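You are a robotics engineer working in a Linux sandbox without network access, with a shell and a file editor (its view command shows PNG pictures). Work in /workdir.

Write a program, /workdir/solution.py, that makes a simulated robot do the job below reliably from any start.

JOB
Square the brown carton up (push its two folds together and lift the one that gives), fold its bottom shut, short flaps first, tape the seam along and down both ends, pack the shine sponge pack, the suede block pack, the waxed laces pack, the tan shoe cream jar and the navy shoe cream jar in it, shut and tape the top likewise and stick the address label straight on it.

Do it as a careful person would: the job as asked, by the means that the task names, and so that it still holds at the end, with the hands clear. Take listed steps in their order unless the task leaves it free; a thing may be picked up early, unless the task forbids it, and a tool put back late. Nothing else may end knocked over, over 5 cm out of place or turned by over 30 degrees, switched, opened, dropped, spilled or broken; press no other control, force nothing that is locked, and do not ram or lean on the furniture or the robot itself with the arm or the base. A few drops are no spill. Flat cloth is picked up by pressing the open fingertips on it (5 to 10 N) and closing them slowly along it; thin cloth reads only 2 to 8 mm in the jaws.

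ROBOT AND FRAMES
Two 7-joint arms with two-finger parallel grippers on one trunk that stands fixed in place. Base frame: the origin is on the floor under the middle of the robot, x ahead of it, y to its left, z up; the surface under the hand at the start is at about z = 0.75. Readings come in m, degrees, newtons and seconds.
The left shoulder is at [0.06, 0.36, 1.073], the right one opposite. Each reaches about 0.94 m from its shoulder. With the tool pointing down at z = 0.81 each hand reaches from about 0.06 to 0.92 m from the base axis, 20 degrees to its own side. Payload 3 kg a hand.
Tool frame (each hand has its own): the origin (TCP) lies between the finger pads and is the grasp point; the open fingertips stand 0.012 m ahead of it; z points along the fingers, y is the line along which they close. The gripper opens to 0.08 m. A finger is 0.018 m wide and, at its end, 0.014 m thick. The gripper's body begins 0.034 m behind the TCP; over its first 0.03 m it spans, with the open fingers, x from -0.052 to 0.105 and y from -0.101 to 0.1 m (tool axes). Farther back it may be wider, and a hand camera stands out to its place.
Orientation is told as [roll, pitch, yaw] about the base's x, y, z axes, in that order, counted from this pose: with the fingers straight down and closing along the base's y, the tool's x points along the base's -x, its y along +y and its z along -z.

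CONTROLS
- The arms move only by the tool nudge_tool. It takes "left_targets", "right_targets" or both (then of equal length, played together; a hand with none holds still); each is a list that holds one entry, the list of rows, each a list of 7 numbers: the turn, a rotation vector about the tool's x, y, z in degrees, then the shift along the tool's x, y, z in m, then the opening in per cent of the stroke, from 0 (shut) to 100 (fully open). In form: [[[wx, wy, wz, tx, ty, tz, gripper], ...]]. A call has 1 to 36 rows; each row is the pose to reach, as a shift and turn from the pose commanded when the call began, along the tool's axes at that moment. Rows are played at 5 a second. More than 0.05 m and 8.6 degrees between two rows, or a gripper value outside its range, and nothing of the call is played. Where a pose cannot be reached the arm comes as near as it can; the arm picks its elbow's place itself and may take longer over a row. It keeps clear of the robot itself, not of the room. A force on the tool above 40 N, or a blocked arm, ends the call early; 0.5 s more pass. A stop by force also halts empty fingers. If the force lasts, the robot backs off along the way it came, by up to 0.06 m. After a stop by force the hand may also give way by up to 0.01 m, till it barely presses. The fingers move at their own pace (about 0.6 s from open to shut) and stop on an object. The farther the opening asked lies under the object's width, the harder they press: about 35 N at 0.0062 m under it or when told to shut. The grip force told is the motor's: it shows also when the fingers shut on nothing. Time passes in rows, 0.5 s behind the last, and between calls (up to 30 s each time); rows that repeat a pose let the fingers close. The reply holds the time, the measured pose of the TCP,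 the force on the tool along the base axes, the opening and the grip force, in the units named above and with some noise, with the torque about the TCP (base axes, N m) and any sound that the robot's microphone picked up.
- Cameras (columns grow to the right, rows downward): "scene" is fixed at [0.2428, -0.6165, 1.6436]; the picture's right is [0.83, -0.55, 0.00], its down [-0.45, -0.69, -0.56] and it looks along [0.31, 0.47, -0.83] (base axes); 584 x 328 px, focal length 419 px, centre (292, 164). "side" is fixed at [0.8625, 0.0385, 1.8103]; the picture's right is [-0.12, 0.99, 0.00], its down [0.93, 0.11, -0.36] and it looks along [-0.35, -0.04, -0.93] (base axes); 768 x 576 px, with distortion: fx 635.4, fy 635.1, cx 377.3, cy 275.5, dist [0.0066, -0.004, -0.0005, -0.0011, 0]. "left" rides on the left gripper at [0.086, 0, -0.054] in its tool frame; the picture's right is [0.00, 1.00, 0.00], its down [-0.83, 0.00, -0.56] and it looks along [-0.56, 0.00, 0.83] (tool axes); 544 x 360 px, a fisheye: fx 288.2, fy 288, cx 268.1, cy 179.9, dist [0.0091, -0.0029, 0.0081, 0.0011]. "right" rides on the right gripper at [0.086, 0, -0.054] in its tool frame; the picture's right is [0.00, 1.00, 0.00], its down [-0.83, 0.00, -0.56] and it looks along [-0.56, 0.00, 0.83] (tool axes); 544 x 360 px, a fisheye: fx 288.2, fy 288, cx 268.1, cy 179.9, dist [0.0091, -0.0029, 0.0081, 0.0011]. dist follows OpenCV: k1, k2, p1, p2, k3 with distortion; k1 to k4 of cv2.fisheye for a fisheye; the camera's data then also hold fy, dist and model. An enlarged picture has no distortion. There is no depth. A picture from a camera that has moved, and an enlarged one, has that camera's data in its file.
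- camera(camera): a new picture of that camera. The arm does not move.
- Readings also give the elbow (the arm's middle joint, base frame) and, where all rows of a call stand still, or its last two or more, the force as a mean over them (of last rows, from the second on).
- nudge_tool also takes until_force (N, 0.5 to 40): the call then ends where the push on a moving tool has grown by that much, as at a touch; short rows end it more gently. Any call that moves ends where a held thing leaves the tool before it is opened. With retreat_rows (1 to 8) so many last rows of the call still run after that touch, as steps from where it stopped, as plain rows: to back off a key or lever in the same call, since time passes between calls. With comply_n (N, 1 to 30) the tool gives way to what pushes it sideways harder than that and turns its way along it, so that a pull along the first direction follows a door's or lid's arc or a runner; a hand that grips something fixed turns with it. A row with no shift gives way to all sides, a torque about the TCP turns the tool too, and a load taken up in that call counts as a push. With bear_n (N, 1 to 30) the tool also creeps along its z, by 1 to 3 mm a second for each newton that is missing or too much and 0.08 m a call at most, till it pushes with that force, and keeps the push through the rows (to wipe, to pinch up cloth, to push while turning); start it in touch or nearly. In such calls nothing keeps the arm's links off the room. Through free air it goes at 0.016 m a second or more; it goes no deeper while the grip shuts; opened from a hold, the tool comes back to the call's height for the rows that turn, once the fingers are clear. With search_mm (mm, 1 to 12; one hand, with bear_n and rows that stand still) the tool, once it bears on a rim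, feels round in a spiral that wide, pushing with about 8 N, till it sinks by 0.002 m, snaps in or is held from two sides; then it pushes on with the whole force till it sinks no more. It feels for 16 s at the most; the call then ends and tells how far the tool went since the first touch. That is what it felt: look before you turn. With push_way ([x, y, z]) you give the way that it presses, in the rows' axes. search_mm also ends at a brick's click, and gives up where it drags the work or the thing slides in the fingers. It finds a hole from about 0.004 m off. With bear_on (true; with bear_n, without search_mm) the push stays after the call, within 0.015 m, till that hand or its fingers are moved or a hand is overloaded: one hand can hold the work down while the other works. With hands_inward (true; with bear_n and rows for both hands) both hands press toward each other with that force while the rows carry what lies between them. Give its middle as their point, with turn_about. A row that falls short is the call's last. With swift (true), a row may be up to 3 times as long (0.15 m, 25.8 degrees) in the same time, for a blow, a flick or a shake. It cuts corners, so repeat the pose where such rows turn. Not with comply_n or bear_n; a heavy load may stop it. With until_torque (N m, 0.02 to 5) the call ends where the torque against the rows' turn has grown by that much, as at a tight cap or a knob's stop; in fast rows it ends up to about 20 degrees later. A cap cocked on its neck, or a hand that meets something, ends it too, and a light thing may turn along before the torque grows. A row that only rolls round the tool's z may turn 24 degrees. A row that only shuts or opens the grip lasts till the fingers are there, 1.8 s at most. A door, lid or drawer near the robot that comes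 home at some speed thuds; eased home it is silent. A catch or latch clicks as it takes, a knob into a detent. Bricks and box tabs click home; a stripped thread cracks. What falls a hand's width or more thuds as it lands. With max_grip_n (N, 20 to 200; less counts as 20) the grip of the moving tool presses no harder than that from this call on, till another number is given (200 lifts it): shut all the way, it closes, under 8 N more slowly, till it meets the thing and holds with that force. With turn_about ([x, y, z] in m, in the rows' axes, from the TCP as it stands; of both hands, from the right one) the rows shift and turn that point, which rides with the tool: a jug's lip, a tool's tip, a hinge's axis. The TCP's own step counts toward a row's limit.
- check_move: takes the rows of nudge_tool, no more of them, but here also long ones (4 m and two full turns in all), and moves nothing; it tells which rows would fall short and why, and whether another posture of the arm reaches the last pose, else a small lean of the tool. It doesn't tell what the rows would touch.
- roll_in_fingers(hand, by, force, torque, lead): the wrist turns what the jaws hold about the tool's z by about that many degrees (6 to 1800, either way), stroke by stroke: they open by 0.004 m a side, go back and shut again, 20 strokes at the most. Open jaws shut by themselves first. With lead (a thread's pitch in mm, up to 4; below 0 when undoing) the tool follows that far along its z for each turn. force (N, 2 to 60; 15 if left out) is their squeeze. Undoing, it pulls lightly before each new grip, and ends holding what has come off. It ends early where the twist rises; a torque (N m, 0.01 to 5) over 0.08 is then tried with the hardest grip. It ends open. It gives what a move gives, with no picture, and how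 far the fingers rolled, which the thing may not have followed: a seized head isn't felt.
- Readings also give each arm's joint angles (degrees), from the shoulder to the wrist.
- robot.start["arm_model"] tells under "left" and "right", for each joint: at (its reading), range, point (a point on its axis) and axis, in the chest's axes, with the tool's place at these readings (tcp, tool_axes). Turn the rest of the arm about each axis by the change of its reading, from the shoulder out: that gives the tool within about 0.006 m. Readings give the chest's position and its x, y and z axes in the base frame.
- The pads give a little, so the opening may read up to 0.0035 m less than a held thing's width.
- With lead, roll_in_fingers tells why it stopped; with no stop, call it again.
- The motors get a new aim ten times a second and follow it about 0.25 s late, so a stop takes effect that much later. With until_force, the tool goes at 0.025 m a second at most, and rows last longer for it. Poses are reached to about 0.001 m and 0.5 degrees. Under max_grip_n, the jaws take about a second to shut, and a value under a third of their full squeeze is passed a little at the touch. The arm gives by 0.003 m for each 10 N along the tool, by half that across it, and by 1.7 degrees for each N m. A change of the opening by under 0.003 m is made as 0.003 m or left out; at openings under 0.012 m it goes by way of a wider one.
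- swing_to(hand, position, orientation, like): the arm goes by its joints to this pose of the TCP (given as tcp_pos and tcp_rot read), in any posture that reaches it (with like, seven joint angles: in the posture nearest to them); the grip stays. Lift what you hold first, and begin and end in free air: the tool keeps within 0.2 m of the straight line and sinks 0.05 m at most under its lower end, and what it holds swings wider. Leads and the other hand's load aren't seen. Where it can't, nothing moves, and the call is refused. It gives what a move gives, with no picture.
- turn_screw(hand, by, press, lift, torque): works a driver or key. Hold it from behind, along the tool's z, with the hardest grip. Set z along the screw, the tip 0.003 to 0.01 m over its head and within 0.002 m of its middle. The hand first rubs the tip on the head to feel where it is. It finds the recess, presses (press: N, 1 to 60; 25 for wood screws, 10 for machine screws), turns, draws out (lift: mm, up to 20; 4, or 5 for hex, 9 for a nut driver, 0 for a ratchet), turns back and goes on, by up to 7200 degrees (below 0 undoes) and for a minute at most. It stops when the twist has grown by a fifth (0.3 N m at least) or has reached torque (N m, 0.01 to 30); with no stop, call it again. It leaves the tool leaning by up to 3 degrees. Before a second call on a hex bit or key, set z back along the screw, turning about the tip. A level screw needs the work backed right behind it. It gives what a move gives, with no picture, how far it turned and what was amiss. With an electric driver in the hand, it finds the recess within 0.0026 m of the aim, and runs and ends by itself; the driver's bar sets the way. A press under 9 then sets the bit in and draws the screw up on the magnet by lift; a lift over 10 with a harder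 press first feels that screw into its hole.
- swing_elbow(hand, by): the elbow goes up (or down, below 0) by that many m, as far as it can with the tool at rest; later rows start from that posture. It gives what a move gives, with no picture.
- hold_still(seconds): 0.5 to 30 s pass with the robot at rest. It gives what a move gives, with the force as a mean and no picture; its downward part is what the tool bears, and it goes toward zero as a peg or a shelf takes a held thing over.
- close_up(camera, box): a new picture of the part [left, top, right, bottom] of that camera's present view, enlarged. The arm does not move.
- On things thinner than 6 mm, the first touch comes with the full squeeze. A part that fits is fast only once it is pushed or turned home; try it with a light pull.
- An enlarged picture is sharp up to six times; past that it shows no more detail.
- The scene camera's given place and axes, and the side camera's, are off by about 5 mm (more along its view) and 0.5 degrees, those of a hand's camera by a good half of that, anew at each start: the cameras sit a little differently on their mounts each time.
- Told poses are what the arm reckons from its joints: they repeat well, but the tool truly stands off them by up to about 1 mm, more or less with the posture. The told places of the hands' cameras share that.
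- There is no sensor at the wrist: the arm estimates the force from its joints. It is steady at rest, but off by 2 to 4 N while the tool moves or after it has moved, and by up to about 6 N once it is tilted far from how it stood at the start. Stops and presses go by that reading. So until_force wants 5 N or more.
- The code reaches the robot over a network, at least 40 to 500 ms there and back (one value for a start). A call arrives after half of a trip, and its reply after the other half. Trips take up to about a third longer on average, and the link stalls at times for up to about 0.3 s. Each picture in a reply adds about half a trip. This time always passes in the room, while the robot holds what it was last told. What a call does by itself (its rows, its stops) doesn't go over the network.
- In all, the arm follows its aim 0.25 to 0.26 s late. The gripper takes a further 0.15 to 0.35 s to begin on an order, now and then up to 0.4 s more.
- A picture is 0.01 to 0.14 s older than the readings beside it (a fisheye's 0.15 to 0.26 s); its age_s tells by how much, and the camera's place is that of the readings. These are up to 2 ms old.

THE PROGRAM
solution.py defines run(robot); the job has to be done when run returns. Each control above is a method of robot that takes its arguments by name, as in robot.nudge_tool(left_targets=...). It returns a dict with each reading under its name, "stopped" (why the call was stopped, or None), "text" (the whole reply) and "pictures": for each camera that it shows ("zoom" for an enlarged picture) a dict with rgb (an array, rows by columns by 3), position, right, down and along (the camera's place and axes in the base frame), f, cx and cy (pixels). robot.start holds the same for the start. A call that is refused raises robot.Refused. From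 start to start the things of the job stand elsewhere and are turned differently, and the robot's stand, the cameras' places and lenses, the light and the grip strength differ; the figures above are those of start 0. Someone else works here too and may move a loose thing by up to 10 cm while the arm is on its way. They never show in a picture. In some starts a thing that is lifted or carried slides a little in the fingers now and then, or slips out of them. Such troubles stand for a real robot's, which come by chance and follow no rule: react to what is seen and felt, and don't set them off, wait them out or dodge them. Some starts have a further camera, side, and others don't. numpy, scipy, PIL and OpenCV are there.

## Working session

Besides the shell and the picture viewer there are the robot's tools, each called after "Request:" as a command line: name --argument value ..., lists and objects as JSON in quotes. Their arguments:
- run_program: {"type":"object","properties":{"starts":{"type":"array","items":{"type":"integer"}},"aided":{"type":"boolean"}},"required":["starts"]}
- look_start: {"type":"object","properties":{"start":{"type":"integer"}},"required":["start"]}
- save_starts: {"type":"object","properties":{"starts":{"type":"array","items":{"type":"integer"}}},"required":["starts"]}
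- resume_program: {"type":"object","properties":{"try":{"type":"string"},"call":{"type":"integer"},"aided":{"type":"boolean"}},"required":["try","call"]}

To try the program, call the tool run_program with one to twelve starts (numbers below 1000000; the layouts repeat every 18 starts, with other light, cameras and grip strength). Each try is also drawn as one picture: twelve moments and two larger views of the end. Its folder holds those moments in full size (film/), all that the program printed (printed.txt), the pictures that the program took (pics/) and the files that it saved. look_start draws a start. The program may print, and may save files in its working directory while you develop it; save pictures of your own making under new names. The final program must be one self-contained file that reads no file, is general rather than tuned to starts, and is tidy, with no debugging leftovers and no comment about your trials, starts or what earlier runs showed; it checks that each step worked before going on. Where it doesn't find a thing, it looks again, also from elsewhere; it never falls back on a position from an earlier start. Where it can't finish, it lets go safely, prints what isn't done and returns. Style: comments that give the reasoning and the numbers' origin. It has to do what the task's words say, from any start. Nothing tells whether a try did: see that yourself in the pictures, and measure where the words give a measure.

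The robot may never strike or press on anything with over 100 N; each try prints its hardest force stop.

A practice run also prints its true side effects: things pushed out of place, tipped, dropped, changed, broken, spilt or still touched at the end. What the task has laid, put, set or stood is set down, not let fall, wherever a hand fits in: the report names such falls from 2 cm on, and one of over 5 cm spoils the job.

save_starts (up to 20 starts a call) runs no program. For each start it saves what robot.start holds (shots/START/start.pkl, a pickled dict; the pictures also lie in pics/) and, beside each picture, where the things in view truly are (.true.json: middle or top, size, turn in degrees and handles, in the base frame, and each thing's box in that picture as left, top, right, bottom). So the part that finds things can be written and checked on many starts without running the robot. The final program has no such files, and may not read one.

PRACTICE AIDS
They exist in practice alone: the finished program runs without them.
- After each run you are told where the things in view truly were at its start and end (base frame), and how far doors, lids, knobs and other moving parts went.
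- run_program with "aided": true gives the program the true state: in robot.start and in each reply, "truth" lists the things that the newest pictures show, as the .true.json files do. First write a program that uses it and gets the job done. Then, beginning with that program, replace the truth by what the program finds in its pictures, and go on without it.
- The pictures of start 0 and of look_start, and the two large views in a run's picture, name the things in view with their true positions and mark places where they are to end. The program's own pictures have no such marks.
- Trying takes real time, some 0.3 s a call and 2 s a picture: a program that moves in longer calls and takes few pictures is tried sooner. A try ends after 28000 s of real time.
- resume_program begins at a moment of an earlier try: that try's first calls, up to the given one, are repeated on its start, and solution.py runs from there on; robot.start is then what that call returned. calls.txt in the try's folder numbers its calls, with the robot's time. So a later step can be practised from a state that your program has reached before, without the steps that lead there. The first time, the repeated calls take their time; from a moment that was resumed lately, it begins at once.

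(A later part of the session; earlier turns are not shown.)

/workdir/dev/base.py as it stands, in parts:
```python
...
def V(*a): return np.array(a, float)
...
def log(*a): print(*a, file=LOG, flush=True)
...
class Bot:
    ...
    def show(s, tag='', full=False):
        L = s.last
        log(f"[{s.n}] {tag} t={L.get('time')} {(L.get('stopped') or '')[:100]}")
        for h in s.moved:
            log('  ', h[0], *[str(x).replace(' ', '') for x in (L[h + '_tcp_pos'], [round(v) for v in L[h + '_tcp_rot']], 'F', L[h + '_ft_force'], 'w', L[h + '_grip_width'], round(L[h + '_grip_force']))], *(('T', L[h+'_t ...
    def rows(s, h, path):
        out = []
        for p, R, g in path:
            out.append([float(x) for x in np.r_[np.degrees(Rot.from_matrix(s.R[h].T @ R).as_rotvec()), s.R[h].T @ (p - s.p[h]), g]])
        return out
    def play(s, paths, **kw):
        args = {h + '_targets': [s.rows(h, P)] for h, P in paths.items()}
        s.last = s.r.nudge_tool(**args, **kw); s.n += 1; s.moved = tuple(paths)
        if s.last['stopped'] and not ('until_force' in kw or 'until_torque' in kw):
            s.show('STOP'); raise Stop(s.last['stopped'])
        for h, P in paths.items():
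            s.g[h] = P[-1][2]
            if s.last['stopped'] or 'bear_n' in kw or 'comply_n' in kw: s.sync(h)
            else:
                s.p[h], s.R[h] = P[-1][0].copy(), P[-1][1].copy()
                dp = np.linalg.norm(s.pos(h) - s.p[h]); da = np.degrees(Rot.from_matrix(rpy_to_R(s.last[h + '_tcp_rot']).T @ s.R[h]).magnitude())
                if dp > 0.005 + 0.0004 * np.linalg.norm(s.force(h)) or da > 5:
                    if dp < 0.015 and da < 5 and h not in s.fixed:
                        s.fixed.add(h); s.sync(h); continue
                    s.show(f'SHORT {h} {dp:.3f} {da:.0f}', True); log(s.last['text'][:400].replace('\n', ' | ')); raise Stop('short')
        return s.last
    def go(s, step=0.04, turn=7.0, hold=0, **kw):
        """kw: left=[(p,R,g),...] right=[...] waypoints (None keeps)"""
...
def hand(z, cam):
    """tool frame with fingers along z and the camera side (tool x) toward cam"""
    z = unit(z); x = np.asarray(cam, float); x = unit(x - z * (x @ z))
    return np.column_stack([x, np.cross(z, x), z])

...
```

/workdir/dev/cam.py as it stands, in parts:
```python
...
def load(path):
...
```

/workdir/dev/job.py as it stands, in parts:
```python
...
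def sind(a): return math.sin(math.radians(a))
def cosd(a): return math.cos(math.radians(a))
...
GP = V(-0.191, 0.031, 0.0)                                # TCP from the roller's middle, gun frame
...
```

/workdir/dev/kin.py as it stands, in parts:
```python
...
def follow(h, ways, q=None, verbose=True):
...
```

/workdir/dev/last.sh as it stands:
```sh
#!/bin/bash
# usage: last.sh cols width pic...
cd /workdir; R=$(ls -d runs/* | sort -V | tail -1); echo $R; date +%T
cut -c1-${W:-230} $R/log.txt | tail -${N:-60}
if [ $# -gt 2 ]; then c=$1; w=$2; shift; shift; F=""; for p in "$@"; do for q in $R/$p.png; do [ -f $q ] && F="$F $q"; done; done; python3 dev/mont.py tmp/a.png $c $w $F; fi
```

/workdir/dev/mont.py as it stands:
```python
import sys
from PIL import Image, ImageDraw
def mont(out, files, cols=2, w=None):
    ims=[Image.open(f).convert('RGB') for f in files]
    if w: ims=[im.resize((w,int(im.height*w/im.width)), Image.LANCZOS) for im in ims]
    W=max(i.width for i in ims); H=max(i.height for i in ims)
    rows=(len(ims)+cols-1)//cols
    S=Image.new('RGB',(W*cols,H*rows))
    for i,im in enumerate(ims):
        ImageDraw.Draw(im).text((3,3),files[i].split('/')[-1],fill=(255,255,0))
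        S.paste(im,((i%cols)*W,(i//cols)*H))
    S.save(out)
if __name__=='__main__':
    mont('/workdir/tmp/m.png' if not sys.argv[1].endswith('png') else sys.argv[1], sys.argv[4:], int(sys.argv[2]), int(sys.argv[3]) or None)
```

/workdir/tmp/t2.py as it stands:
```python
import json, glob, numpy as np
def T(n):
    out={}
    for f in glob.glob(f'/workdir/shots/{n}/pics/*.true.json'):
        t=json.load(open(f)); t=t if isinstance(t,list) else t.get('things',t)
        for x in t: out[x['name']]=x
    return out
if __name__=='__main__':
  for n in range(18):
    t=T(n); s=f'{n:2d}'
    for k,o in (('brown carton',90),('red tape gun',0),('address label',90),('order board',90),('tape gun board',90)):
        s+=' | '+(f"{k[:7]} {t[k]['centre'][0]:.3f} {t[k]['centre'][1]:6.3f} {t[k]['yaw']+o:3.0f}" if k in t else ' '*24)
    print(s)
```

View /workdir/start0/pics/000_side.png

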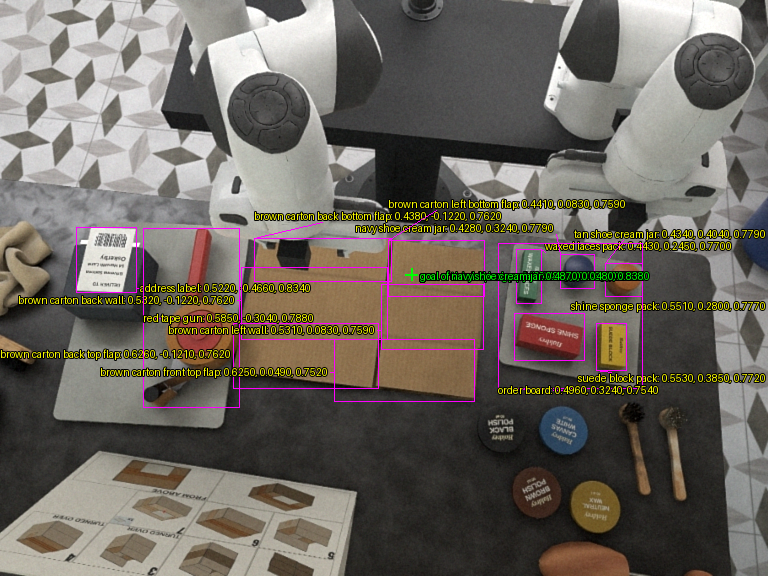

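```bash
cd /workdir; python3 tmp/t2.py 2>&1 | head -40; python3 - <<'E'
import pickle, json
S=pickle.load(open('shots/0/start.pkl','rb'))
print(S.keys())
print(S['text'][:3000])
print(S['arm_model']['right'])
E
cat dev/e25.py; cat dev/e24.py
```

```text
 0 | brown c 0.531  0.048   0 | red tap 0.585 -0.304   4 | address 0.522 -0.466   4 | order b 0.496  0.324  -4 |                         
 1 | brown c 0.641 -0.054   2 | red tap 0.672 -0.427   0 | address 0.597 -0.584   0 | order b 0.592  0.249  -1 |                         
 2 | brown c 0.626  0.102   0 | red tap 0.737 -0.250  -1 | address 0.660 -0.406  -1 | order b 0.648  0.371   1 |                         
 3 | brown c 0.628  0.055   0 | red tap 0.663 -0.320   0 | address 0.590 -0.477   0 |                          |                         
 4 | brown c 0.486  0.070  23 |                          | address 0.505 -0.476   6 | order b 0.508  0.370   0 |                         
 5 | brown c 0.538  0.111  -1 | red tap 0.576 -0.240   2 | address 0.506 -0.399   2 | order b 0.499  0.369  -3 |                         
 6 | brown c 0.564  0.044   0 | red tap 0.686 -0.305  -1 | address 0.610 -0.461  -1 | order b 0.602  0.352   2 |                         
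 7 | brown c 0.680  0.003  -1 | red tap 0.726 -0.372   2 | address 0.657 -0.531   2 | order b 0.592  0.271   4 |                         
 8 | brown c 0.684  0.010  -4 |                          | address 0.579 -0.512  -1 | order b 0.598  0.290  -7 |                         
 9 | brown c 0.632  0.055   2 | red tap 0.689 -0.300  -2 | address 0.611 -0.455  -2 | order b 0.605  0.315  -3 |                         
10 | brown c 0.578  0.055   0 | red tap 0.613 -0.320   0 | address 0.540 -0.477   0 | order b 0.555  0.320   0 |                         
11 | brown c 0.683  0.116   6 | red tap 0.748 -0.251  -1 | address 0.671 -0.406  -1 | order b 0.639  0.381   1 |                         
12 |                          | red tap 0.759 -0.352  -2 | address 0.681 -0.508  -2 | order b 0.705  0.277   0 | tape gu 0.758 -0.438  -2
13 | brown c 0.659  0.020  -7 |                          | address 0.637 -0.517   5 | order b 0.604  0.281  -1 |                         
14 | brown c 0.738  0.008  -6 | red tap 0.758 -0.350  -1 | address 0.683 -0.507  -1 | order b 0.698  0.265  -1 |                         
15 | brown c 0.668  0.012 -12 | red tap 0.663 -0.352  -2 | address 0.585 -0.507  -2 | order b 0.606  0.284   0 | tape gu 0.662 -0.438  -2
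16 | brown c 0.678 -0.051  -3 |                          | address 0.725 -0.565  -2 | order b 0.702  0.221   4 |                         
17 |                          |                          | address 0.601 -0.520   1 |                          |                         
dict_keys(['stopped', 'text', 'time', 'left_tcp_pos', 'left_tcp_rot', 'left_ft_force', 'left_torque', 'left_grip_width', 'left_grip_force', 'left_joint angles', 'left_elbow', 'right_tcp_pos', 'right_tcp_rot', 'right_ft_force', 'right_torque', 'right_grip_width', 'right_grip_force', 'right_joint angles', 'right_elbow', 'chest position', 'chest axes', 'pictures', 'arm_model'])
time: 0.0
left_tcp_pos: [0.4587, 0.2848, 1.065]
left_tcp_rot: [0.0, -0.1, -0.1]
left_ft_force: [0.0, 0.0, 0.0]
left_torque: [0.0, 0.0, 0.0]
left_grip_width: 0.08
left_grip_force: 0.0
left_joint angles: [4.5, -24.6, 5.8, 144.8, 2.8, 59.6, 8.4]
left_elbow: [0.003, 0.356, 1.395]
right_tcp_pos: [0.5587, -0.096, 1.08]
right_tcp_rot: [0.0, 0.1, 0.0]
right_ft_force: [0.0, 0.0, 0.0]
right_torque: [0.0, 0.0, 0.0]
right_grip_width: 0.08
right_grip_force: 0.1
right_joint angles: [23.8, 2.5, 4.2, 114.1, -0.1, 63.5, 28.0]
right_elbow: [0.1451, -0.3158, 1.385]
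chest position: [0.0, 0.0001, 1.0729]
chest axes: [[1.0, -0.0002, 0.0], [0.0002, 1.0, 0.0], [0.0, 0.0, 1.0]]
{'at': [23.76, 2.48, 4.19, 114.1, -0.12, 63.47, 28.0], 'range': [[-164.0, 164.0], [-99.0, 99.0], [-164.0, 164.0], [6.0, 174.0], [-164.0, 164.0], [-33.0, 179.0], [-209.0, 119.0]], 'point': [[0.06, -0.36, 0.0], [0.06, -0.36, 0.0], [0.0725, -0.3545, 0.3157], [0.1453, -0.3159, 0.3122], [0.4811, -0.1373, 0.2142], [0.4811, -0.1373, 0.2142], [0.5587, -0.096, 0.1071]], 'axis': [[0.0, 0.0, 1.0], [-0.4029, 0.9152, 0.0], [0.0395, 0.0174, 0.9991], [-0.4686, 0.8834, 0.0032], [0.7894, 0.4204, -0.4473], [-0.4695, 0.8829, 0.0013], [-0.0013, 0.0008, -1.0]], 'slides': [False, False, False, False, False, False, False], 'tcp': [0.5586, -0.0959, 0.0071], 'tool_axes': [[-1.0, 0.0, 0.0013], [0.0, 1.0, 0.0008], [-0.0013, 0.0008, -1.0]]}
def main(robot, b):
    L = V(0.522, -0.466, 0.834)
    b.look('right', L + V(-0.02, 0, 0), (0.0, 0, -1), 0.25, right=(0, 1, 0)); b.show('top', True)
    b.zoom('right', [152, 80, 392, 280], 'z0')
    b.go(right=[(V(0.45, -0.466, 1.0), hand(X * cosd(40) - Z * sind(40), Y)), (V(0.42, -0.466, 0.86),)]); b.show('side', True)
    b.pic('right', 'r1'); b.zoom('right', [152, 80, 392, 280], 'z1')
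    b.go(right=[(V(0.43, -0.47, 0.815), hand(X * cosd(40) - Z * sind(40), Y), 50)]); b.show('side', True)
    b.pic('right', 'r2'); b.zoom('right', [152, 80, 392, 280], 'z2')
    zoom_at(b, 'scene', L, 0.22, 'z3')
    log([t for t in b.r.camera(camera='right')['truth'] if 'label' in t['name']])
def main(robot, b):
    b.g['right'] = 0
    c = V(0.566, -0.022, 0); top = 0.9385; yw = c[1] - 0.124; r = 0.014
    def G(y, z, lean, dx=0): return gunpose(V(c[0] + dx, y, z), Y, lean)
    def away(n):
        b.go(right=G(-0.2, top + 0.07, -10)); zoom_at(b, 'side', (c[0], c[1], top), 0.33, n)
    b.go(left=(V(0.4, 0.45, 1.1),))
    away('z0')
    # offset strip with force control
    for i, (dx, y0, y1, N) in enumerate(((0.018, 0.02, 0.085, 8), (-0.05, -0.1, -0.03, 8), (0.055, -0.1, -0.03, 3))):
        b.go(right=[G(y0, top + 0.05, 15, dx), G(y0, top + r + 0.002, 15, dx)]); b.show('near')
        pw = [float(v) for v in b.R['right'].T @ -Z]
        b.go(right=(b.p['right'],), hold=8, bear_n=N, push_way=pw); b.show('bear'); log(b.last['text'][:200])
        b.go(right=(b.p['right'] + Y * (y1 - y0),), step=0.006, bear_n=N, push_way=pw); b.show('roll')
        b.go(right=(b.p['right'] + Z * 0.03,), step=0.01); b.show('up')
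        away(f'z{i+1}'); seen(b, keys=('brown carton back bottom',))
```

```bash
cd /workdir; cat > tmp/k2.py <<'E'
import sys; sys.path.insert(0,'/workdir/dev')
exec(open('/workdir/dev/base.py').read()); exec(open('/workdir/dev/job.py').read())
import kin
def gp(roller, travel, lean, t):
    ax = -Z * cosd(lean) - travel * sind(lean); up = np.cross(Z, travel)
    G = np.column_stack([ax, np.cross(up, ax), up])
    return (V(*roller) + G @ GP, G @ hand(X * sind(t) - Z * cosd(t), X))
def study(t, psi, xc, yc, top, verbose=False):
    w = V(cosd(psi), sind(psi), 0); u = np.cross(Z, w); c = V(xc, yc, top)
    R0 = hand(X * sind(t) - Z * cosd(t), X)
    P = V(xc - 0.0, -0.33, 0.79)
    ways = [(P + Z * 0.3, hand(-Z, Y)), (P + Z * 0.2, R0), (P, R0), (P + Z * 0.3, R0), (V(xc, -0.25, 1.15), hand(-Z, Y)), (V(xc, -0.25, 1.15), hand(-Z, -X)), gp(c - u * 0.18 + Z * 0.05, u, -15, t), gp(c - u * 0.138 - Z * 0.055, u, -10, t), gp(c - u * 0.124 + Z * 0.014, u, 5, t),
            gp(c + Z * 0.014, u, 25, t), gp(c + u * 0.124 + Z * 0.014, u, 35, t), gp(c + u * 0.138 - Z * 0.055, u, 52, t)]
    r = kin.follow('right', ways, verbose=verbose)
    Q = np.degrees([x[0] for x in r[7:]]); e = max(x[1] for x in r[7:])
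    print(f't{t} psi{psi} {xc} {top}', 'err %.3f' % e, 'min', Q.min(0).round().astype(int), 'max', Q.max(0).round().astype(int), 'pick', np.degrees(r[2][0]).round().astype(int))
for t in (30, 45, 60):
  for psi in (45, 60, 75):
    for xc, yc in ((0.56, 0.03), (0.695, -0.05)):
        for top in (0.9385, 0.853): study(t, psi, xc, yc, top)
E
python3 tmp/k2.py; cat dev/gun.py | head -30; ls runs/027* runs/031*
```

```text
t30 psi45 0.56 0.9385 err 0.000 min [-92 -97  80 118  86  18 -87] max [-35 -55  95 127 123  68 -42] pick [-106  -49  124  136  126   26   94]
t30 psi45 0.56 0.853 err 0.000 min [-96 -96  89 117  83   7 -96] max [-37 -59 106 127 132  69 -35] pick [-106  -49  124  136  126   26   94]
t30 psi45 0.695 0.9385 err 0.000 min [  48   27  -76   89  100   -2 -128] max [123  70 -56 110 147  60 -88] pick [ 51  52 -43 112 104  19 110]
t30 psi45 0.695 0.853 err 0.000 min [  45   34  -74   90  111    1 -146] max [121  82 -51 111 162  59 -96] pick [ 51  52 -43 112 104  19 110]
t30 psi60 0.56 0.9385 err 0.000 min [-105  -88   78  104  113   15 -105] max [-25 -49 102 133 132  77 -92] pick [-106  -49  124  136  126   26   94]
t30 psi60 0.56 0.853 err 0.000 min [-108  -89   88  105  121    9 -116] max [-28 -52 108 132 154  77 -98] pick [-106  -49  124  136  126   26   94]
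t30 psi60 0.695 0.9385 err 0.324 min [   8   69  -92    8 -162  -31  -63] max [ 48  80 -12   8  97  75 117] pick [ 51  52 -43 112 104  19 110]
t30 psi60 0.695 0.853 err 0.005 min [  34   18  -79   70  104   17 -185] max [139  97 -45 131 162  69 -93] pick [ 51  52 -43 112 104  19 110]
t30 psi75 0.56 0.9385 err 0.000 min [-118  -80   72   87  108   31 -133] max [-13 -44 111 147 156  86 -93] pick [-106  -49  124  136  126   26   94]
t30 psi75 0.56 0.853 err 0.012 min [-119  -97   82   89  115   33 -136] max [-12 -46 115 147 162  85 -99] pick [-106  -49  124  136  126   26   94]
t30 psi75 0.695 0.9385 err 0.048 min [  21   81 -109   27  142   62 -129] max [145  97 -89 153 162 101 -68] pick [ 51  52 -43 112 104  19 110]
t30 psi75 0.695 0.853 err 0.383 min [  12   74 -102    8   90  -31 -164] max [ 65  97 -41  24 162  86 -73] pick [ 51  52 -43 112 104  19 110]
t45 psi45 0.56 0.9385 err 0.093 min [ 118  -44 -126   81  103  -31 -197] max [ 162   61  -64  116  162  -31 -124] pick [-112  -43  127  137  162   28   55]
t45 psi45 0.56 0.853 err 0.115 min [ 140  -52 -123   78   54  -31 -202] max [162  92 -79 128 162  24 -13] pick [-112  -43  127  137  162   28   55]
t45 psi45 0.695 0.9385 err 0.000 min [ 36  20 -83  82  38   3 -73] max [126  66 -40 123  76  55 -24] pick [ 48  51 -41 110 149  18  65]
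t45 psi45 0.695 0.853 err 0.000 min [ 34  24 -70  83  64  -2 -83] max [123  79 -35 120  82  51 -36] pick [ 48  51 -41 110 149  18  65]
t45 psi60 0.56 0.9385 err 0.105 min [ 124  -52 -119   75  112  -31 -207] max [ 162   43  -54  117  162  -26 -109] pick [-112  -43  127  137  162   28   55]
t45 psi60 0.56 0.853 err 0.084 min [ 142  -61 -120   73   68  -31 -207] max [162  72 -67 135 156  -4 -53] pick [-112  -43  127  137  162   28   55]
t45 psi60 0.695 0.9385 err 0.302 min [  3  65  43   8 -90  77 -50] max [ 59  78 113   8  -3  90  -4] pick [ 48  51 -41 110 149  18  65]
t45 psi60 0.695 0.853 err 0.000 min [-20  11 -64  65  10 -31 -79] max [119  58  44 141  52  44 -12] pick [ 48  51 -41 110 149  18  65]
t45 psi75 0.56 0.9385 err 0.159 min [ -24  -59 -107   74   35  -31 -207] max [160  -8 101 156 154 -23 -43] pick [-112  -43  127  137  162   28   55]
t45 psi75 0.56 0.853 err 0.141 min [ 158  -67 -111   72  133  -31 -207] max [ 162   69  -77  136  162   10 -144] pick [-112  -43  127  137  162   28   55]
t45 psi75 0.695 0.9385 err 0.066 min [-105  -25   48   39   -9  -31  -75] max [ -8  66 148 157  17  68 -28] pick [ 48  51 -41 110 149  18  65]
t45 psi75 0.695 0.853 err 0.071 min [-43  11 -70  41   1 -31 -72] max [124  71  86 154  11  63 -36] pick [ 48  51 -41 110 149  18  65]
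t60 psi45 0.56 0.9385 err 0.000 min [-103  -87   81  103   41   43  -64] max [-41 -35 107 118  71  62 -11] pick [-75 -97 117 142 162  43 116]
t60 psi45 0.56 0.853 err 0.000 min [-108  -90   90  106   43   33  -71] max [-41 -38 115 122  80  57  -6] pick [-75 -97 117 142 162  43 116]
t60 psi45 0.695 0.9385 err 0.166 min [  10   68 -146    8   89   89  -38] max [ 66  87 -64   8  90 100   3] pick [ 82  97 -69 119 162  40 107]
t60 psi45 0.695 0.853 err 0.000 min [ 46  57 -91  73  64  37 -69] max [127  97 -67 114  89  75 -27] pick [ 82  97 -69 119 162  40 107]
t60 psi60 0.56 0.9385 err 0.000 min [-117  -81   79   87   51   30  -71] max [-25 -33 117 130  71  72 -29] pick [-75 -97 117 142 162  43 116]
t60 psi60 0.56 0.853 err 0.000 min [-119  -83   91   91   55   24  -77] max [-28 -37 122 131  77  66 -24] pick [-75 -97 117 142 162  43 116]
t60 psi60 0.695 0.9385 err 0.257 min [ -1  64  33   8 -90  77 -46] max [ 61  77  88  27  -2 102  -2] pick [ 82  97 -69 119 162  40 107]
t60 psi60 0.695 0.853 err 0.024 min [ -10    4    8   47 -103   11  -50] max [ 43  63  34 129   0  63  66] pick [ 82  97 -69 119 162  40 107]
t60 psi75 0.56 0.9385 err 0.000 min [-147  -39  155   69  -94   18  -69] max [-92  18 162 144  46  70  56] pick [-75 -97 117 142 162  43 116]
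t60 psi75 0.56 0.853 err 0.596 min [-162  -79  162    8   47   92  -91] max [-162  -62  162    8   56  115  -57] pick [-75 -97 117 142 162  43 116]
t60 psi75 0.695 0.9385 err 0.093 min [-38 -31  34  39  -2 -22 -60] max [ -2  61  93 154  22  76 -43] pick [ 82  97 -69 119 162  40 107]
t60 psi75 0.695 0.853 err 0.077 min [ -10   -2   22   38 -130    0  -61] max [ 17  67  39 141   0  71  78] pick [ 82  97 -69 119 162  40 107]
X = V(1,0,0); Y = V(0,1,0)
_t = math.radians(15)
GR = hand(X * math.sin(_t) - Z * math.cos(_t), -X)      # tool axes in the gun's frame
GP = V(-0.191, 0.031, 0.0)                                # TCP from the roller's middle, gun frame
def gunpose(roller, travel, lean):
    """lean>0: handle toward the travel direction"""
    ax = -Z * math.cos(math.radians(lean)) - travel * math.sin(math.radians(lean))
    up = np.cross(Z, travel)
    G = np.column_stack([ax, np.cross(up, ax), up])
    return (roller + G @ GP, G @ GR)
runs/027_start0:
calls.txt
film
film.png
held.png
held_scene.png
l0.png
log.txt
pics
printed.txt
r0.png
solution.py

runs/031_start0:
calls.txt
film
film.png
log.txt
pics
printed.txt
solution.py
z0.png
z1.png
z2.png
z3.png
```

```bash
cd /workdir; sed -i 's/(P + Z \* 0.3, hand(-Z, Y))/(P + Z * 0.3, hand(-Z, -Y))/; s/(V(xc, -0.25, 1.15), hand(-Z, Y)), (V(xc, -0.25, 1.15), hand(-Z, -X))/(V(xc, -0.25, 1.15), hand(-Z, -Y)), (V(xc, -0.25, 1.15), hand(-Z, -w))/' tmp/k2.py; python3 tmp/k2.py
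cat > dev/e28.py <<'E'
def gp(roller, travel, lean, t):
    ax = -Z * cosd(lean) - travel * sind(lean); up = np.cross(Z, travel)
    G = np.column_stack([ax, np.cross(up, ax), up])
    return (V(*roller) + G @ GP, G @ hand(X * sind(t) - Z * cosd(t), X))
def chk(b, h, poses):
    r = b.r.check_move(**{h + '_targets': [b.rows(h, [(p, R, 50) for p, R in poses])]})
    return r
def main(robot, b):
    first = True
    for xc, yc in ((0.56, 0.03), (0.695, -0.05)):
      for t in (30, 45, 60):
        P = V(xc, -0.33, 0.79); R0 = hand(X * sind(t) - Z * cosd(t), X)
        b.go(left=(V(0.35, 0.55, 1.1),), right=[(P + Z * 0.3, hand(-Z, -Y)), (P + Z * 0.2, R0), (P + Z * 0.12,)]); b.show(f'pick t{t}', True)
        for psi in (45, 60, 75):
            for top in (0.9385, 0.853):
                w = V(cosd(psi), sind(psi), 0); u = np.cross(Z, w); c = V(xc, yc, top)
                ways = [(V(xc, -0.25, 1.15), hand(-Z, -Y)), (V(xc, -0.25, 1.15), hand(-Z, -w)), gp(c - u * 0.18 + Z * 0.05, u, -15, t), gp(c - u * 0.138 - Z * 0.055, u, -10, t), gp(c - u * 0.124 + Z * 0.014, u, 5, t),
                    gp(c + Z * 0.014, u, 25, t), gp(c + u * 0.124 + Z * 0.014, u, 35, t), gp(c + u * 0.138 - Z * 0.055, u, 52, t)]
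                try:
                    r = chk(b, 'right', ways)
                    if first: log(r); first = False
                    log(xc, t, psi, top, r['text'][:330].replace('\n', ' | '))
                except robot.Refused as e: log(xc, t, psi, top, 'REF', e)
E
cat dev/base.py dev/job.py dev/e28.py > solution.py
```

```text
t30 psi45 0.56 0.9385 err 0.000 min [  34    4  -78   94   92  -21 -168] max [ 130   67  -12  117  162   30 -102] pick [  35   36  -36  146  -31  -31 -139]
t30 psi45 0.56 0.853 err 0.000 min [  31   11  -74   93  111  -19 -158] max [ 129   78  -11  116  162   32 -116] pick [  35   36  -36  146  -31  -31 -139]
t30 psi45 0.695 0.9385 err 0.000 min [ -14   13  -76   90   63   -6 -168] max [121  66  31 104 162  27 -85] pick [   8   39   -8  123  -17  -13 -160]
t30 psi45 0.695 0.853 err 0.000 min [ -17   18  -74   90   67    1 -186] max [121  82  41 108 162  21 -96] pick [   8   39   -8  123  -17  -13 -160]
t30 psi60 0.56 0.9385 err 0.000 min [ -29  -67  -13  102   82   -2 -174] max [ 47  22  97 123 162  44 -97] pick [  35   36  -36  146  -31  -31 -139]
t30 psi60 0.56 0.853 err 0.000 min [  26    5  -85  102   94    7 -190] max [ 150   84   -8  126  162   43 -108] pick [  35   36  -36  146  -31  -31 -139]
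t30 psi60 0.695 0.9385 err 0.048 min [-43   9 -83  73  -7 -31 -68] max [129  59  81 144  22  35  -4] pick [   8   39   -8  123  -17  -13 -160]
t30 psi60 0.695 0.853 err 0.089 min [ -15    6  -50   72   49    5 -207] max [ 95  53  50 131 162  38 -87] pick [   8   39   -8  123  -17  -13 -160]
t30 psi75 0.56 0.9385 err 0.000 min [ -14  -67  -11   87   76    5 -196] max [ 45  32  89 146 162  58 -95] pick [  35   36  -36  146  -31  -31 -139]
t30 psi75 0.56 0.853 err 0.088 min [ -28  -14  -22   88   82   16 -207] max [  76   38   88  147  162   55 -103] pick [  35   36  -36  146  -31  -31 -139]
t30 psi75 0.695 0.9385 err 0.406 min [ -6  68  61   8 -90  64 -75] max [ 35  82 136  27   0  90 -65] pick [   8   39   -8  123  -17  -13 -160]
t30 psi75 0.695 0.853 err 0.111 min [ -46   36   60   30   -2  -31 -118] max [ -7  82  85 156   9  62 -70] pick [   8   39   -8  123  -17  -13 -160]
t45 psi45 0.56 0.9385 err 0.095 min [ -10   17 -102   86 -140  -31  117] max [132  83  25 112 -96 -31 117] pick [ -40   31   38  137 -162   28  -33]
t45 psi45 0.56 0.853 err 0.076 min [  -8   23  -97   82 -143  -31  117] max [131  91  23 113 -87 -23 117] pick [ -40   31   38  137 -162   28  -33]
t45 psi45 0.695 0.9385 err 0.000 min [ 28  14 -83  82  12   1 -71] max [125  61 -27 125  68  50  -5] pick [  10   44   -7  125    0  -31 -173]
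t45 psi45 0.695 0.853 err 0.000 min [ 25  21 -69  84  58  -5 -80] max [123  77 -23 121  74  45 -33] pick [  10   44   -7  125    0  -31 -173]
t45 psi60 0.56 0.9385 err 0.150 min [-154  -81   77   90 -139  -31   85] max [ -38  -17  162  119 -101  -25  117] pick [ -40   31   38  137 -162   28  -33]
t45 psi60 0.56 0.853 err 0.131 min [-154  -40  133   84 -117  -31   71] max [ -70    0  162  132 -100   37   97] pick [ -40   31   38  137 -162   28  -33]
t45 psi60 0.695 0.9385 err 0.004 min [ -25   -4   49   61 -120    2  -52] max [ -9  56  60 132   2  51  73] pick [  10   44   -7  125    0  -31 -173]
t45 psi60 0.695 0.853 err 0.000 min [-22  11 -64  65   7 -31 -78] max [119  59  46 141  51  44 -12] pick [  10   44   -7  125    0  -31 -173]
t45 psi75 0.56 0.9385 err 0.198 min [-150  -36  162   81 -136  -31   44] max [-97  16 162 147 -90  33  95] pick [ -40   31   38  137 -162   28  -33]
t45 psi75 0.56 0.853 err 0.182 min [-151  -60  103   78 -117  -31  -69] max [-29   1 162 156  42 -21  91] pick [ -40   31   38  137 -162   28  -33]
t45 psi75 0.695 0.9385 err 0.068 min [-105  -25   47   35  -10  -31  -75] max [ -6  68 148 157  17  70 -28] pick [  10   44   -7  125    0  -31 -173]
t45 psi75 0.695 0.853 err 0.367 min [   1   73  -15    8 -162  -31  -66] max [ 45  85 118  19  -1  89 117] pick [  10   44   -7  125    0  -31 -173]
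t60 psi45 0.56 0.9385 err 0.000 min [ 132  -31 -114  108  -24   31  -19] max [140  45 -70 121 -11  43  29] pick [ 162  -25 -157  144 -162   48  -19]
t60 psi45 0.56 0.853 err 0.181 min [ 145  -37 -123  112  -91   23  -18] max [162 -13 -91 128 -16  65  72] pick [ 162  -25 -157  144 -162   48  -19]
t60 psi45 0.695 0.9385 err 0.166 min [  2  66  36   8 -90  86 -33] max [ 61  79 103   8 -38 100   9] pick [ -56   58   55  118 -162   38  -60]
t60 psi45 0.695 0.853 err 0.000 min [-36  23  47  76 -98  34 -18] max [ 17  65  67 113 -40  71  58] pick [ -56   58   55  118 -162   38  -60]
t60 psi60 0.56 0.9385 err 0.000 min [ 105  -44 -116   91  -75   28  -29] max [150   8 -36 127 -16  49  53] pick [ 162  -25 -157  144 -162   48  -19]
t60 psi60 0.56 0.853 err 0.085 min [ 149  -49 -121   95 -101   18  -30] max [162  -4 -87 139 -20  69  63] pick [ 162  -25 -157  144 -162   48  -19]
t60 psi60 0.695 0.9385 err 0.257 min [ -1  64  33   8 -90  77 -46] max [ 61  77  88  27  -2 102  -2] pick [ -56   58   55  118 -162   38  -60]
t60 psi60 0.695 0.853 err 0.262 min [  6  73  32   8 -90  81 -49] max [62 87 87  8 -3 96  7] pick [ -56   58   55  118 -162   38  -60]
t60 psi75 0.56 0.9385 err 0.014 min [ 127  -74  -91   68 -100   49  -29] max [157 -18 -59 145 -52  73  54] pick [ 162  -25 -157  144 -162   48  -19]
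t60 psi75 0.56 0.853 err 0.002 min [ 135  -97  -94   74 -152   44  -29] max [162 -39 -73 152 -57 112  41] pick [ 162  -25 -157  144 -162   48  -19]
t60 psi75 0.695 0.9385 err 0.344 min [  4  61  32   8 -90  85 -58] max [ 56  73 100  19  -2 105 -21] pick [ -56   58   55  118 -162   38  -60]
t60 psi75 0.695 0.853 err 0.079 min [ -10   -2   22   35 -130    0  -61] max [ 17  68  39 141  -1  73  78] pick [ -56   58   55  118 -162   38  -60]
```

Request:
run_program --starts '[0]' --aided true

```text
start 0: the program ran to its end; ended at 61 s after 42 calls; force stops 0; side effects: none; picture: runs/036_start0/film.png
truly, at the start (base frame, m): brown carton middle [0.531, 0.048, 0.752], turned -90.0 degrees; shine sponge pack middle [0.551, 0.28, 0.777], turned -97.0 degrees; brown carton inside top [0.487, 0.048, 0.838], turned -90.0 degrees; suede block pack middle [0.553, 0.385, 0.772], turned -1.0 degrees; waxed laces pack middle [0.443, 0.245, 0.77], turned -4.0 degrees; tan shoe cream jar middle [0.434, 0.404, 0.779], turned -94.0 degrees; navy shoe cream jar middle [0.428, 0.324, 0.779], turned -94.0 degrees; address label middle [0.522, -0.466, 0.834], turned -86.0 degrees; order board middle [0.496, 0.324, 0.754], turned -94.0 degrees; brown carton back wall middle [0.532, -0.122, 0.762], turned to 178.0 degrees (shut 90.0, open 0.0); brown carton back top flap middle [0.626, -0.121, 0.762], turned to 0.0 degrees (shut 90.0, open 0.0); brown carton back bottom flap middle [0.438, -0.122, 0.762], turned to 0.0 degrees (shut 90.0, open 0.0); red tape gun middle [0.585, -0.304, 0.788], turned 4.0 degrees; brown carton front top flap middle [0.625, 0.049, 0.752], turned to 0.0 degrees (shut 90.0, open 0.0); brown carton left bottom flap middle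 [0.441, 0.083, 0.759], turned to 0.0 degrees (shut 90.0, open 0.0); brown carton left wall middle [0.531, 0.083, 0.759], turned to 2.0 degrees (shut 90.0, open 0.0)
truly, at the end (base frame, m): brown carton middle [0.531, 0.048, 0.752], turned -90.0 degrees; shine sponge pack middle [0.551, 0.28, 0.777], turned -97.0 degrees; brown carton inside top [0.487, 0.048, 0.838], turned -90.0 degrees; suede block pack middle [0.553, 0.385, 0.772], turned -1.0 degrees; waxed laces pack middle [0.443, 0.245, 0.77], turned -4.0 degrees; tan shoe cream jar middle [0.434, 0.404, 0.779], turned -94.0 degrees; navy shoe cream jar middle [0.428, 0.324, 0.779], turned -94.0 degrees; address label middle [0.522, -0.466, 0.834], turned -86.0 degrees; red tape gun middle [0.585, -0.304, 0.788], turned 4.0 degrees; tape gun board middle [0.592, -0.389, 0.754], turned -86.0 degrees; label feeder middle [0.548, -0.464, 0.796], turned -86.0 degrees; carton leaflet middle [0.923, -0.22, 0.883], turned -92.0 degrees; brown carton back top flap middle [0.626, -0.121, 0.762], turned to 0.0 degrees (shut 90.0, open 0.0); brown carton back wall middle [0.532, -0.122, 0.762], turned to 178.0 degrees (shut 90.0, open 0.0); black-bristled shoe brush middle [0.681, -0.631, 0.768], turned -108.0 degrees; brown carton back bottom flap middle [0.438, -0.122, 0.762], turned to 0.0 degrees (shut 90.0, open 0.0)
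truly, parts that move: brown carton back wall turns from 90 (shut) to 0 (open) degrees: 178 at the start, 178 to 178 on the way, 178 at the end; brown carton back top flap turns from 90 (shut) to 0 (open) degrees: 0 at the start, 0 to 0 on the way, 0 at the end; brown carton back bottom flap turns from 90 (shut) to 0 (open) degrees: 0 at the start, 0 to 0 on the way, 0 at the end; brown carton front top flap turns from 90 (shut) to 0 (open) degrees: 0 at the start, 0 to 0 on the way, 0 at the end; brown carton left bottom flap turns from 90 (shut) to 0 (open) degrees: 0 at the start, 0 to 0 on the way, 0 at the end; brown carton left wall turns from 90 (shut) to 0 (open) degrees: 2 at the start, 2 to 2 on the way, 2 at the end
```

```bash
cd /workdir; W=420 dev/last.sh
```

```text
runs/036_start0
08:55:45
[1] pick t30 t=6.8 
   l [0.3498,0.55,1.0999] [0,0,0] F [0.8,-0.4,2.4] w 0.08 0 T [0.13, 0.22, -0.15] q [-12, -40, -18, 150, -13, 70, -22]
   r [0.5601,-0.3301,0.9099] [0,30,180] F [2.3,-0.3,3.6] w 0.08 0 T [-0.03, 0.51, 0.02] q [34, 9, -41, 148, -61, -10, -122]
{'stopped': None, 'text': 'right hand would fall short: row 8 (row 8: the arm would meet the other arm; short by 0.034 m and 5.0 degrees; another posture of the arm reaches the last pose)', 'right hand would fall short': 'row 8 (row 8: the arm would meet the other arm; short by 0.034 m and 5.0 degrees; another posture of the arm reaches the last pose)', 'truth': [{'name': 'brown carton', 'centre': [0.531, 0.048, 0.75
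0.56 30 45 0.9385 right hand would fall short: row 8 (row 8: the arm would meet the other arm; short by 0.034 m and 5.0 degrees; another posture of the arm reaches the last pose)
0.56 30 45 0.853 right hand would fall short: row 8 (row 8: the arm would meet the other arm; short by 0.028 m and 4.0 degrees; another posture of the arm reaches the last pose)
0.56 30 60 0.9385 every row is in reach
0.56 30 60 0.853 right hand would fall short: row 8 (row 8: the arm would meet the robot's body; short by 0.083 m and 14.0 degrees; another posture of the arm reaches the last pose)
0.56 30 75 0.9385 every row is in reach
0.56 30 75 0.853 right hand would fall short: row 8 (row 8: joint 2, 5 at its end (1 is at the shoulder); short by 0.011 m and 2.0 degrees; another posture of the arm reaches the last pose)
[2] pick t45 t=18.7 
   l [0.3497,0.5499,1.0999] [0,0,0] F [-1.5,1.0,2.4] w 0.08 0 T [-0.07, 0.02, 0.26] q [-12, -40, -18, 149, -12, 70, -22]
   r [0.5598,-0.3293,0.9097] [0,45,-180] F [2.2,-0.8,1.4] w 0.08 0 T [-0.05, 0.37, 0.17] q [-21, 7, 22, 137, -163, 10, -18]
0.56 45 45 0.9385 every row is in reach
0.56 45 45 0.853 every row is in reach
0.56 45 60 0.9385 every row is in reach
0.56 45 60 0.853 every row is in reach
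0.56 45 75 0.9385 every row is in reach
0.56 45 75 0.853 right hand would fall short: row 8 (row 8: joint 6 at its end (1 is at the shoulder); short by 0.068 m and 10.0 degrees; another posture of the arm reaches the last pose)
[3] pick t60 t=30.5 
   l [0.3496,0.55,1.0999] [0,0,0] F [-1.0,0.6,0.8] w 0.08 0 T [-0.02, -0.1, 0.08] q [-12, -40, -18, 149, -13, 70, -22]
   r [0.56,-0.3291,0.9095] [0,60,180] F [0.7,-0.3,3.1] w 0.08 0 T [0.03, 0.56, 0.22] q [-90, 52, 81, 151, -159, 44, -66]
0.56 60 45 0.9385 every row is in reach
0.56 60 45 0.853 right hand would fall short: row 8 (row 8: the arm would meet the other arm; short by 0.018 m and 3.0 degrees; no clear posture reaches the last pose from here; it does with the tool turned by [-7.0, 7.0, -12.0] degrees about the base axes)
0.56 60 60 0.9385 every row is in reach
0.56 60 60 0.853 every row is in reach
0.56 60 75 0.9385 right hand would fall short: row 3, 4 (row 3: the arm is stretched; short by 0.046 m and 5.0 degrees; another posture of the arm reaches the last pose)
0.56 60 75 0.853 right hand would fall short: row 3 (row 3: the arm is stretched; short by 0.013 m and 1.0 degrees; another posture of the arm reaches the last pose)
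[4] pick t30 t=39.9 
   l [0.3494,0.55,1.0999] [0,0,0] F [-0.8,0.2,1.3] w 0.08 0 T [-0.03, 0.01, 0.0] q [-12, -40, -18, 150, -13, 70, -22]
   r [0.6947,-0.3293,0.9101] [0,30,-180] F [1.0,0.5,2.4] w 0.08 0 T [-0.19, 0.32, 0.1] q [-68, 60, 75, 120, -98, 44, -119]
0.695 30 45 0.9385 every row is in reach
0.695 30 45 0.853 every row is in reach
0.695 30 60 0.9385 right hand would fall short: row 3, 8 (row 3: the arm is stretched; short by 0.02 m and 5.0 degrees; another posture of the arm reaches the last pose)
0.695 30 60 0.853 every row is in reach
0.695 30 75 0.9385 right hand would fall short: row 3, 4 (row 3: the arm is stretched; short by 0.134 m and 33.0 degrees; another posture of the arm reaches the last pose)
0.695 30 75 0.853 right hand would fall short: row 3, 4, 8 (row 3: the arm is stretched; short by 0.11 m and 26.0 degrees; no clear posture reaches the last pose from here; it does with the tool turned by [8.0, -10.0, -8.0] degrees about the base axes)
[5] pick t45 t=49.0 
   l [0.3494,0.55,1.0998] [0,0,0] F [-0.9,-0.1,1.5] w 0.08 0 T [-0.1, -0.02, 0.14] q [-12, -40, -18, 150, -13, 70, -22]
   r [0.6949,-0.3286,0.9099] [0,45,-180] F [1.4,0.7,3.2] w 0.08 0 T [0.02, 0.45, 0.03] q [-70, 60, 73, 123, -124, 38, -99]
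0.695 45 45 0.9385 every row is in reach
0.695 45 45 0.853 every row is in reach
0.695 45 60 0.9385 right hand would fall short: row 3, 4 (row 3: the arm is stretched; short by 0.074 m and 17.0 degrees; another posture of the arm reaches the last pose)
0.695 45 60 0.853 right hand would fall short: row 3 (row 3: the arm is stretched; short by 0.044 m and 10.0 degrees; another posture of the arm reaches the last pose)
0.695 45 75 0.9385 right hand would fall short: row 3, 4, 8 (row 3: the arm is stretched; short by 0.157 m and 29.0 degrees; another posture of the arm reaches the last pose)
0.695 45 75 0.853 right hand would fall short: row 3, 4, 8 (row 3: the arm is stretched; short by 0.14 m and 25.0 degrees; another posture of the arm reaches the last pose)
[6] pick t60 t=58.7 
   l [0.3495,0.5498,1.0999] [0,0,0] F [-1.2,0.7,1.0] w 0.08 0 T [-0.03, 0.03, 0.06] q [-12, -40, -18, 150, -12, 70, -22]
   r [0.6949,-0.3294,0.9101] [0,60,-180] F [2.1,-0.3,3.4] w 0.08 0 T [-0.07, 0.65, 0.02] q [-71, 63, 73, 126, -152, 40, -80]
0.695 60 45 0.9385 right hand would fall short: row 3 (row 3: the arm is stretched; short by 0.024 m and 4.0 degrees; another posture of the arm reaches the last pose)
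0.695 60 45 0.853 every row is in reach
0.695 60 60 0.9385 right hand would fall short: row 3, 4 (row 3: the arm is stretched; short by 0.112 m and 19.0 degrees; another posture of the arm reaches the last pose)
0.695 60 60 0.853 right hand would fall short: row 3, 4 (row 3: the arm is stretched; short by 0.093 m and 14.0 degrees; another posture of the arm reaches the last pose)
0.695 60 75 0.9385 right hand would fall short: row 3, 4, 5 (row 3: the arm is stretched; short by 0.175 m and 23.0 degrees; another posture of the arm reaches the last pose)
0.695 60 75 0.853 right hand would fall short: row 3, 4, 5 (row 3: the arm is stretched; short by 0.163 m and 21.0 degrees; another posture of the arm reaches the last pose)
```

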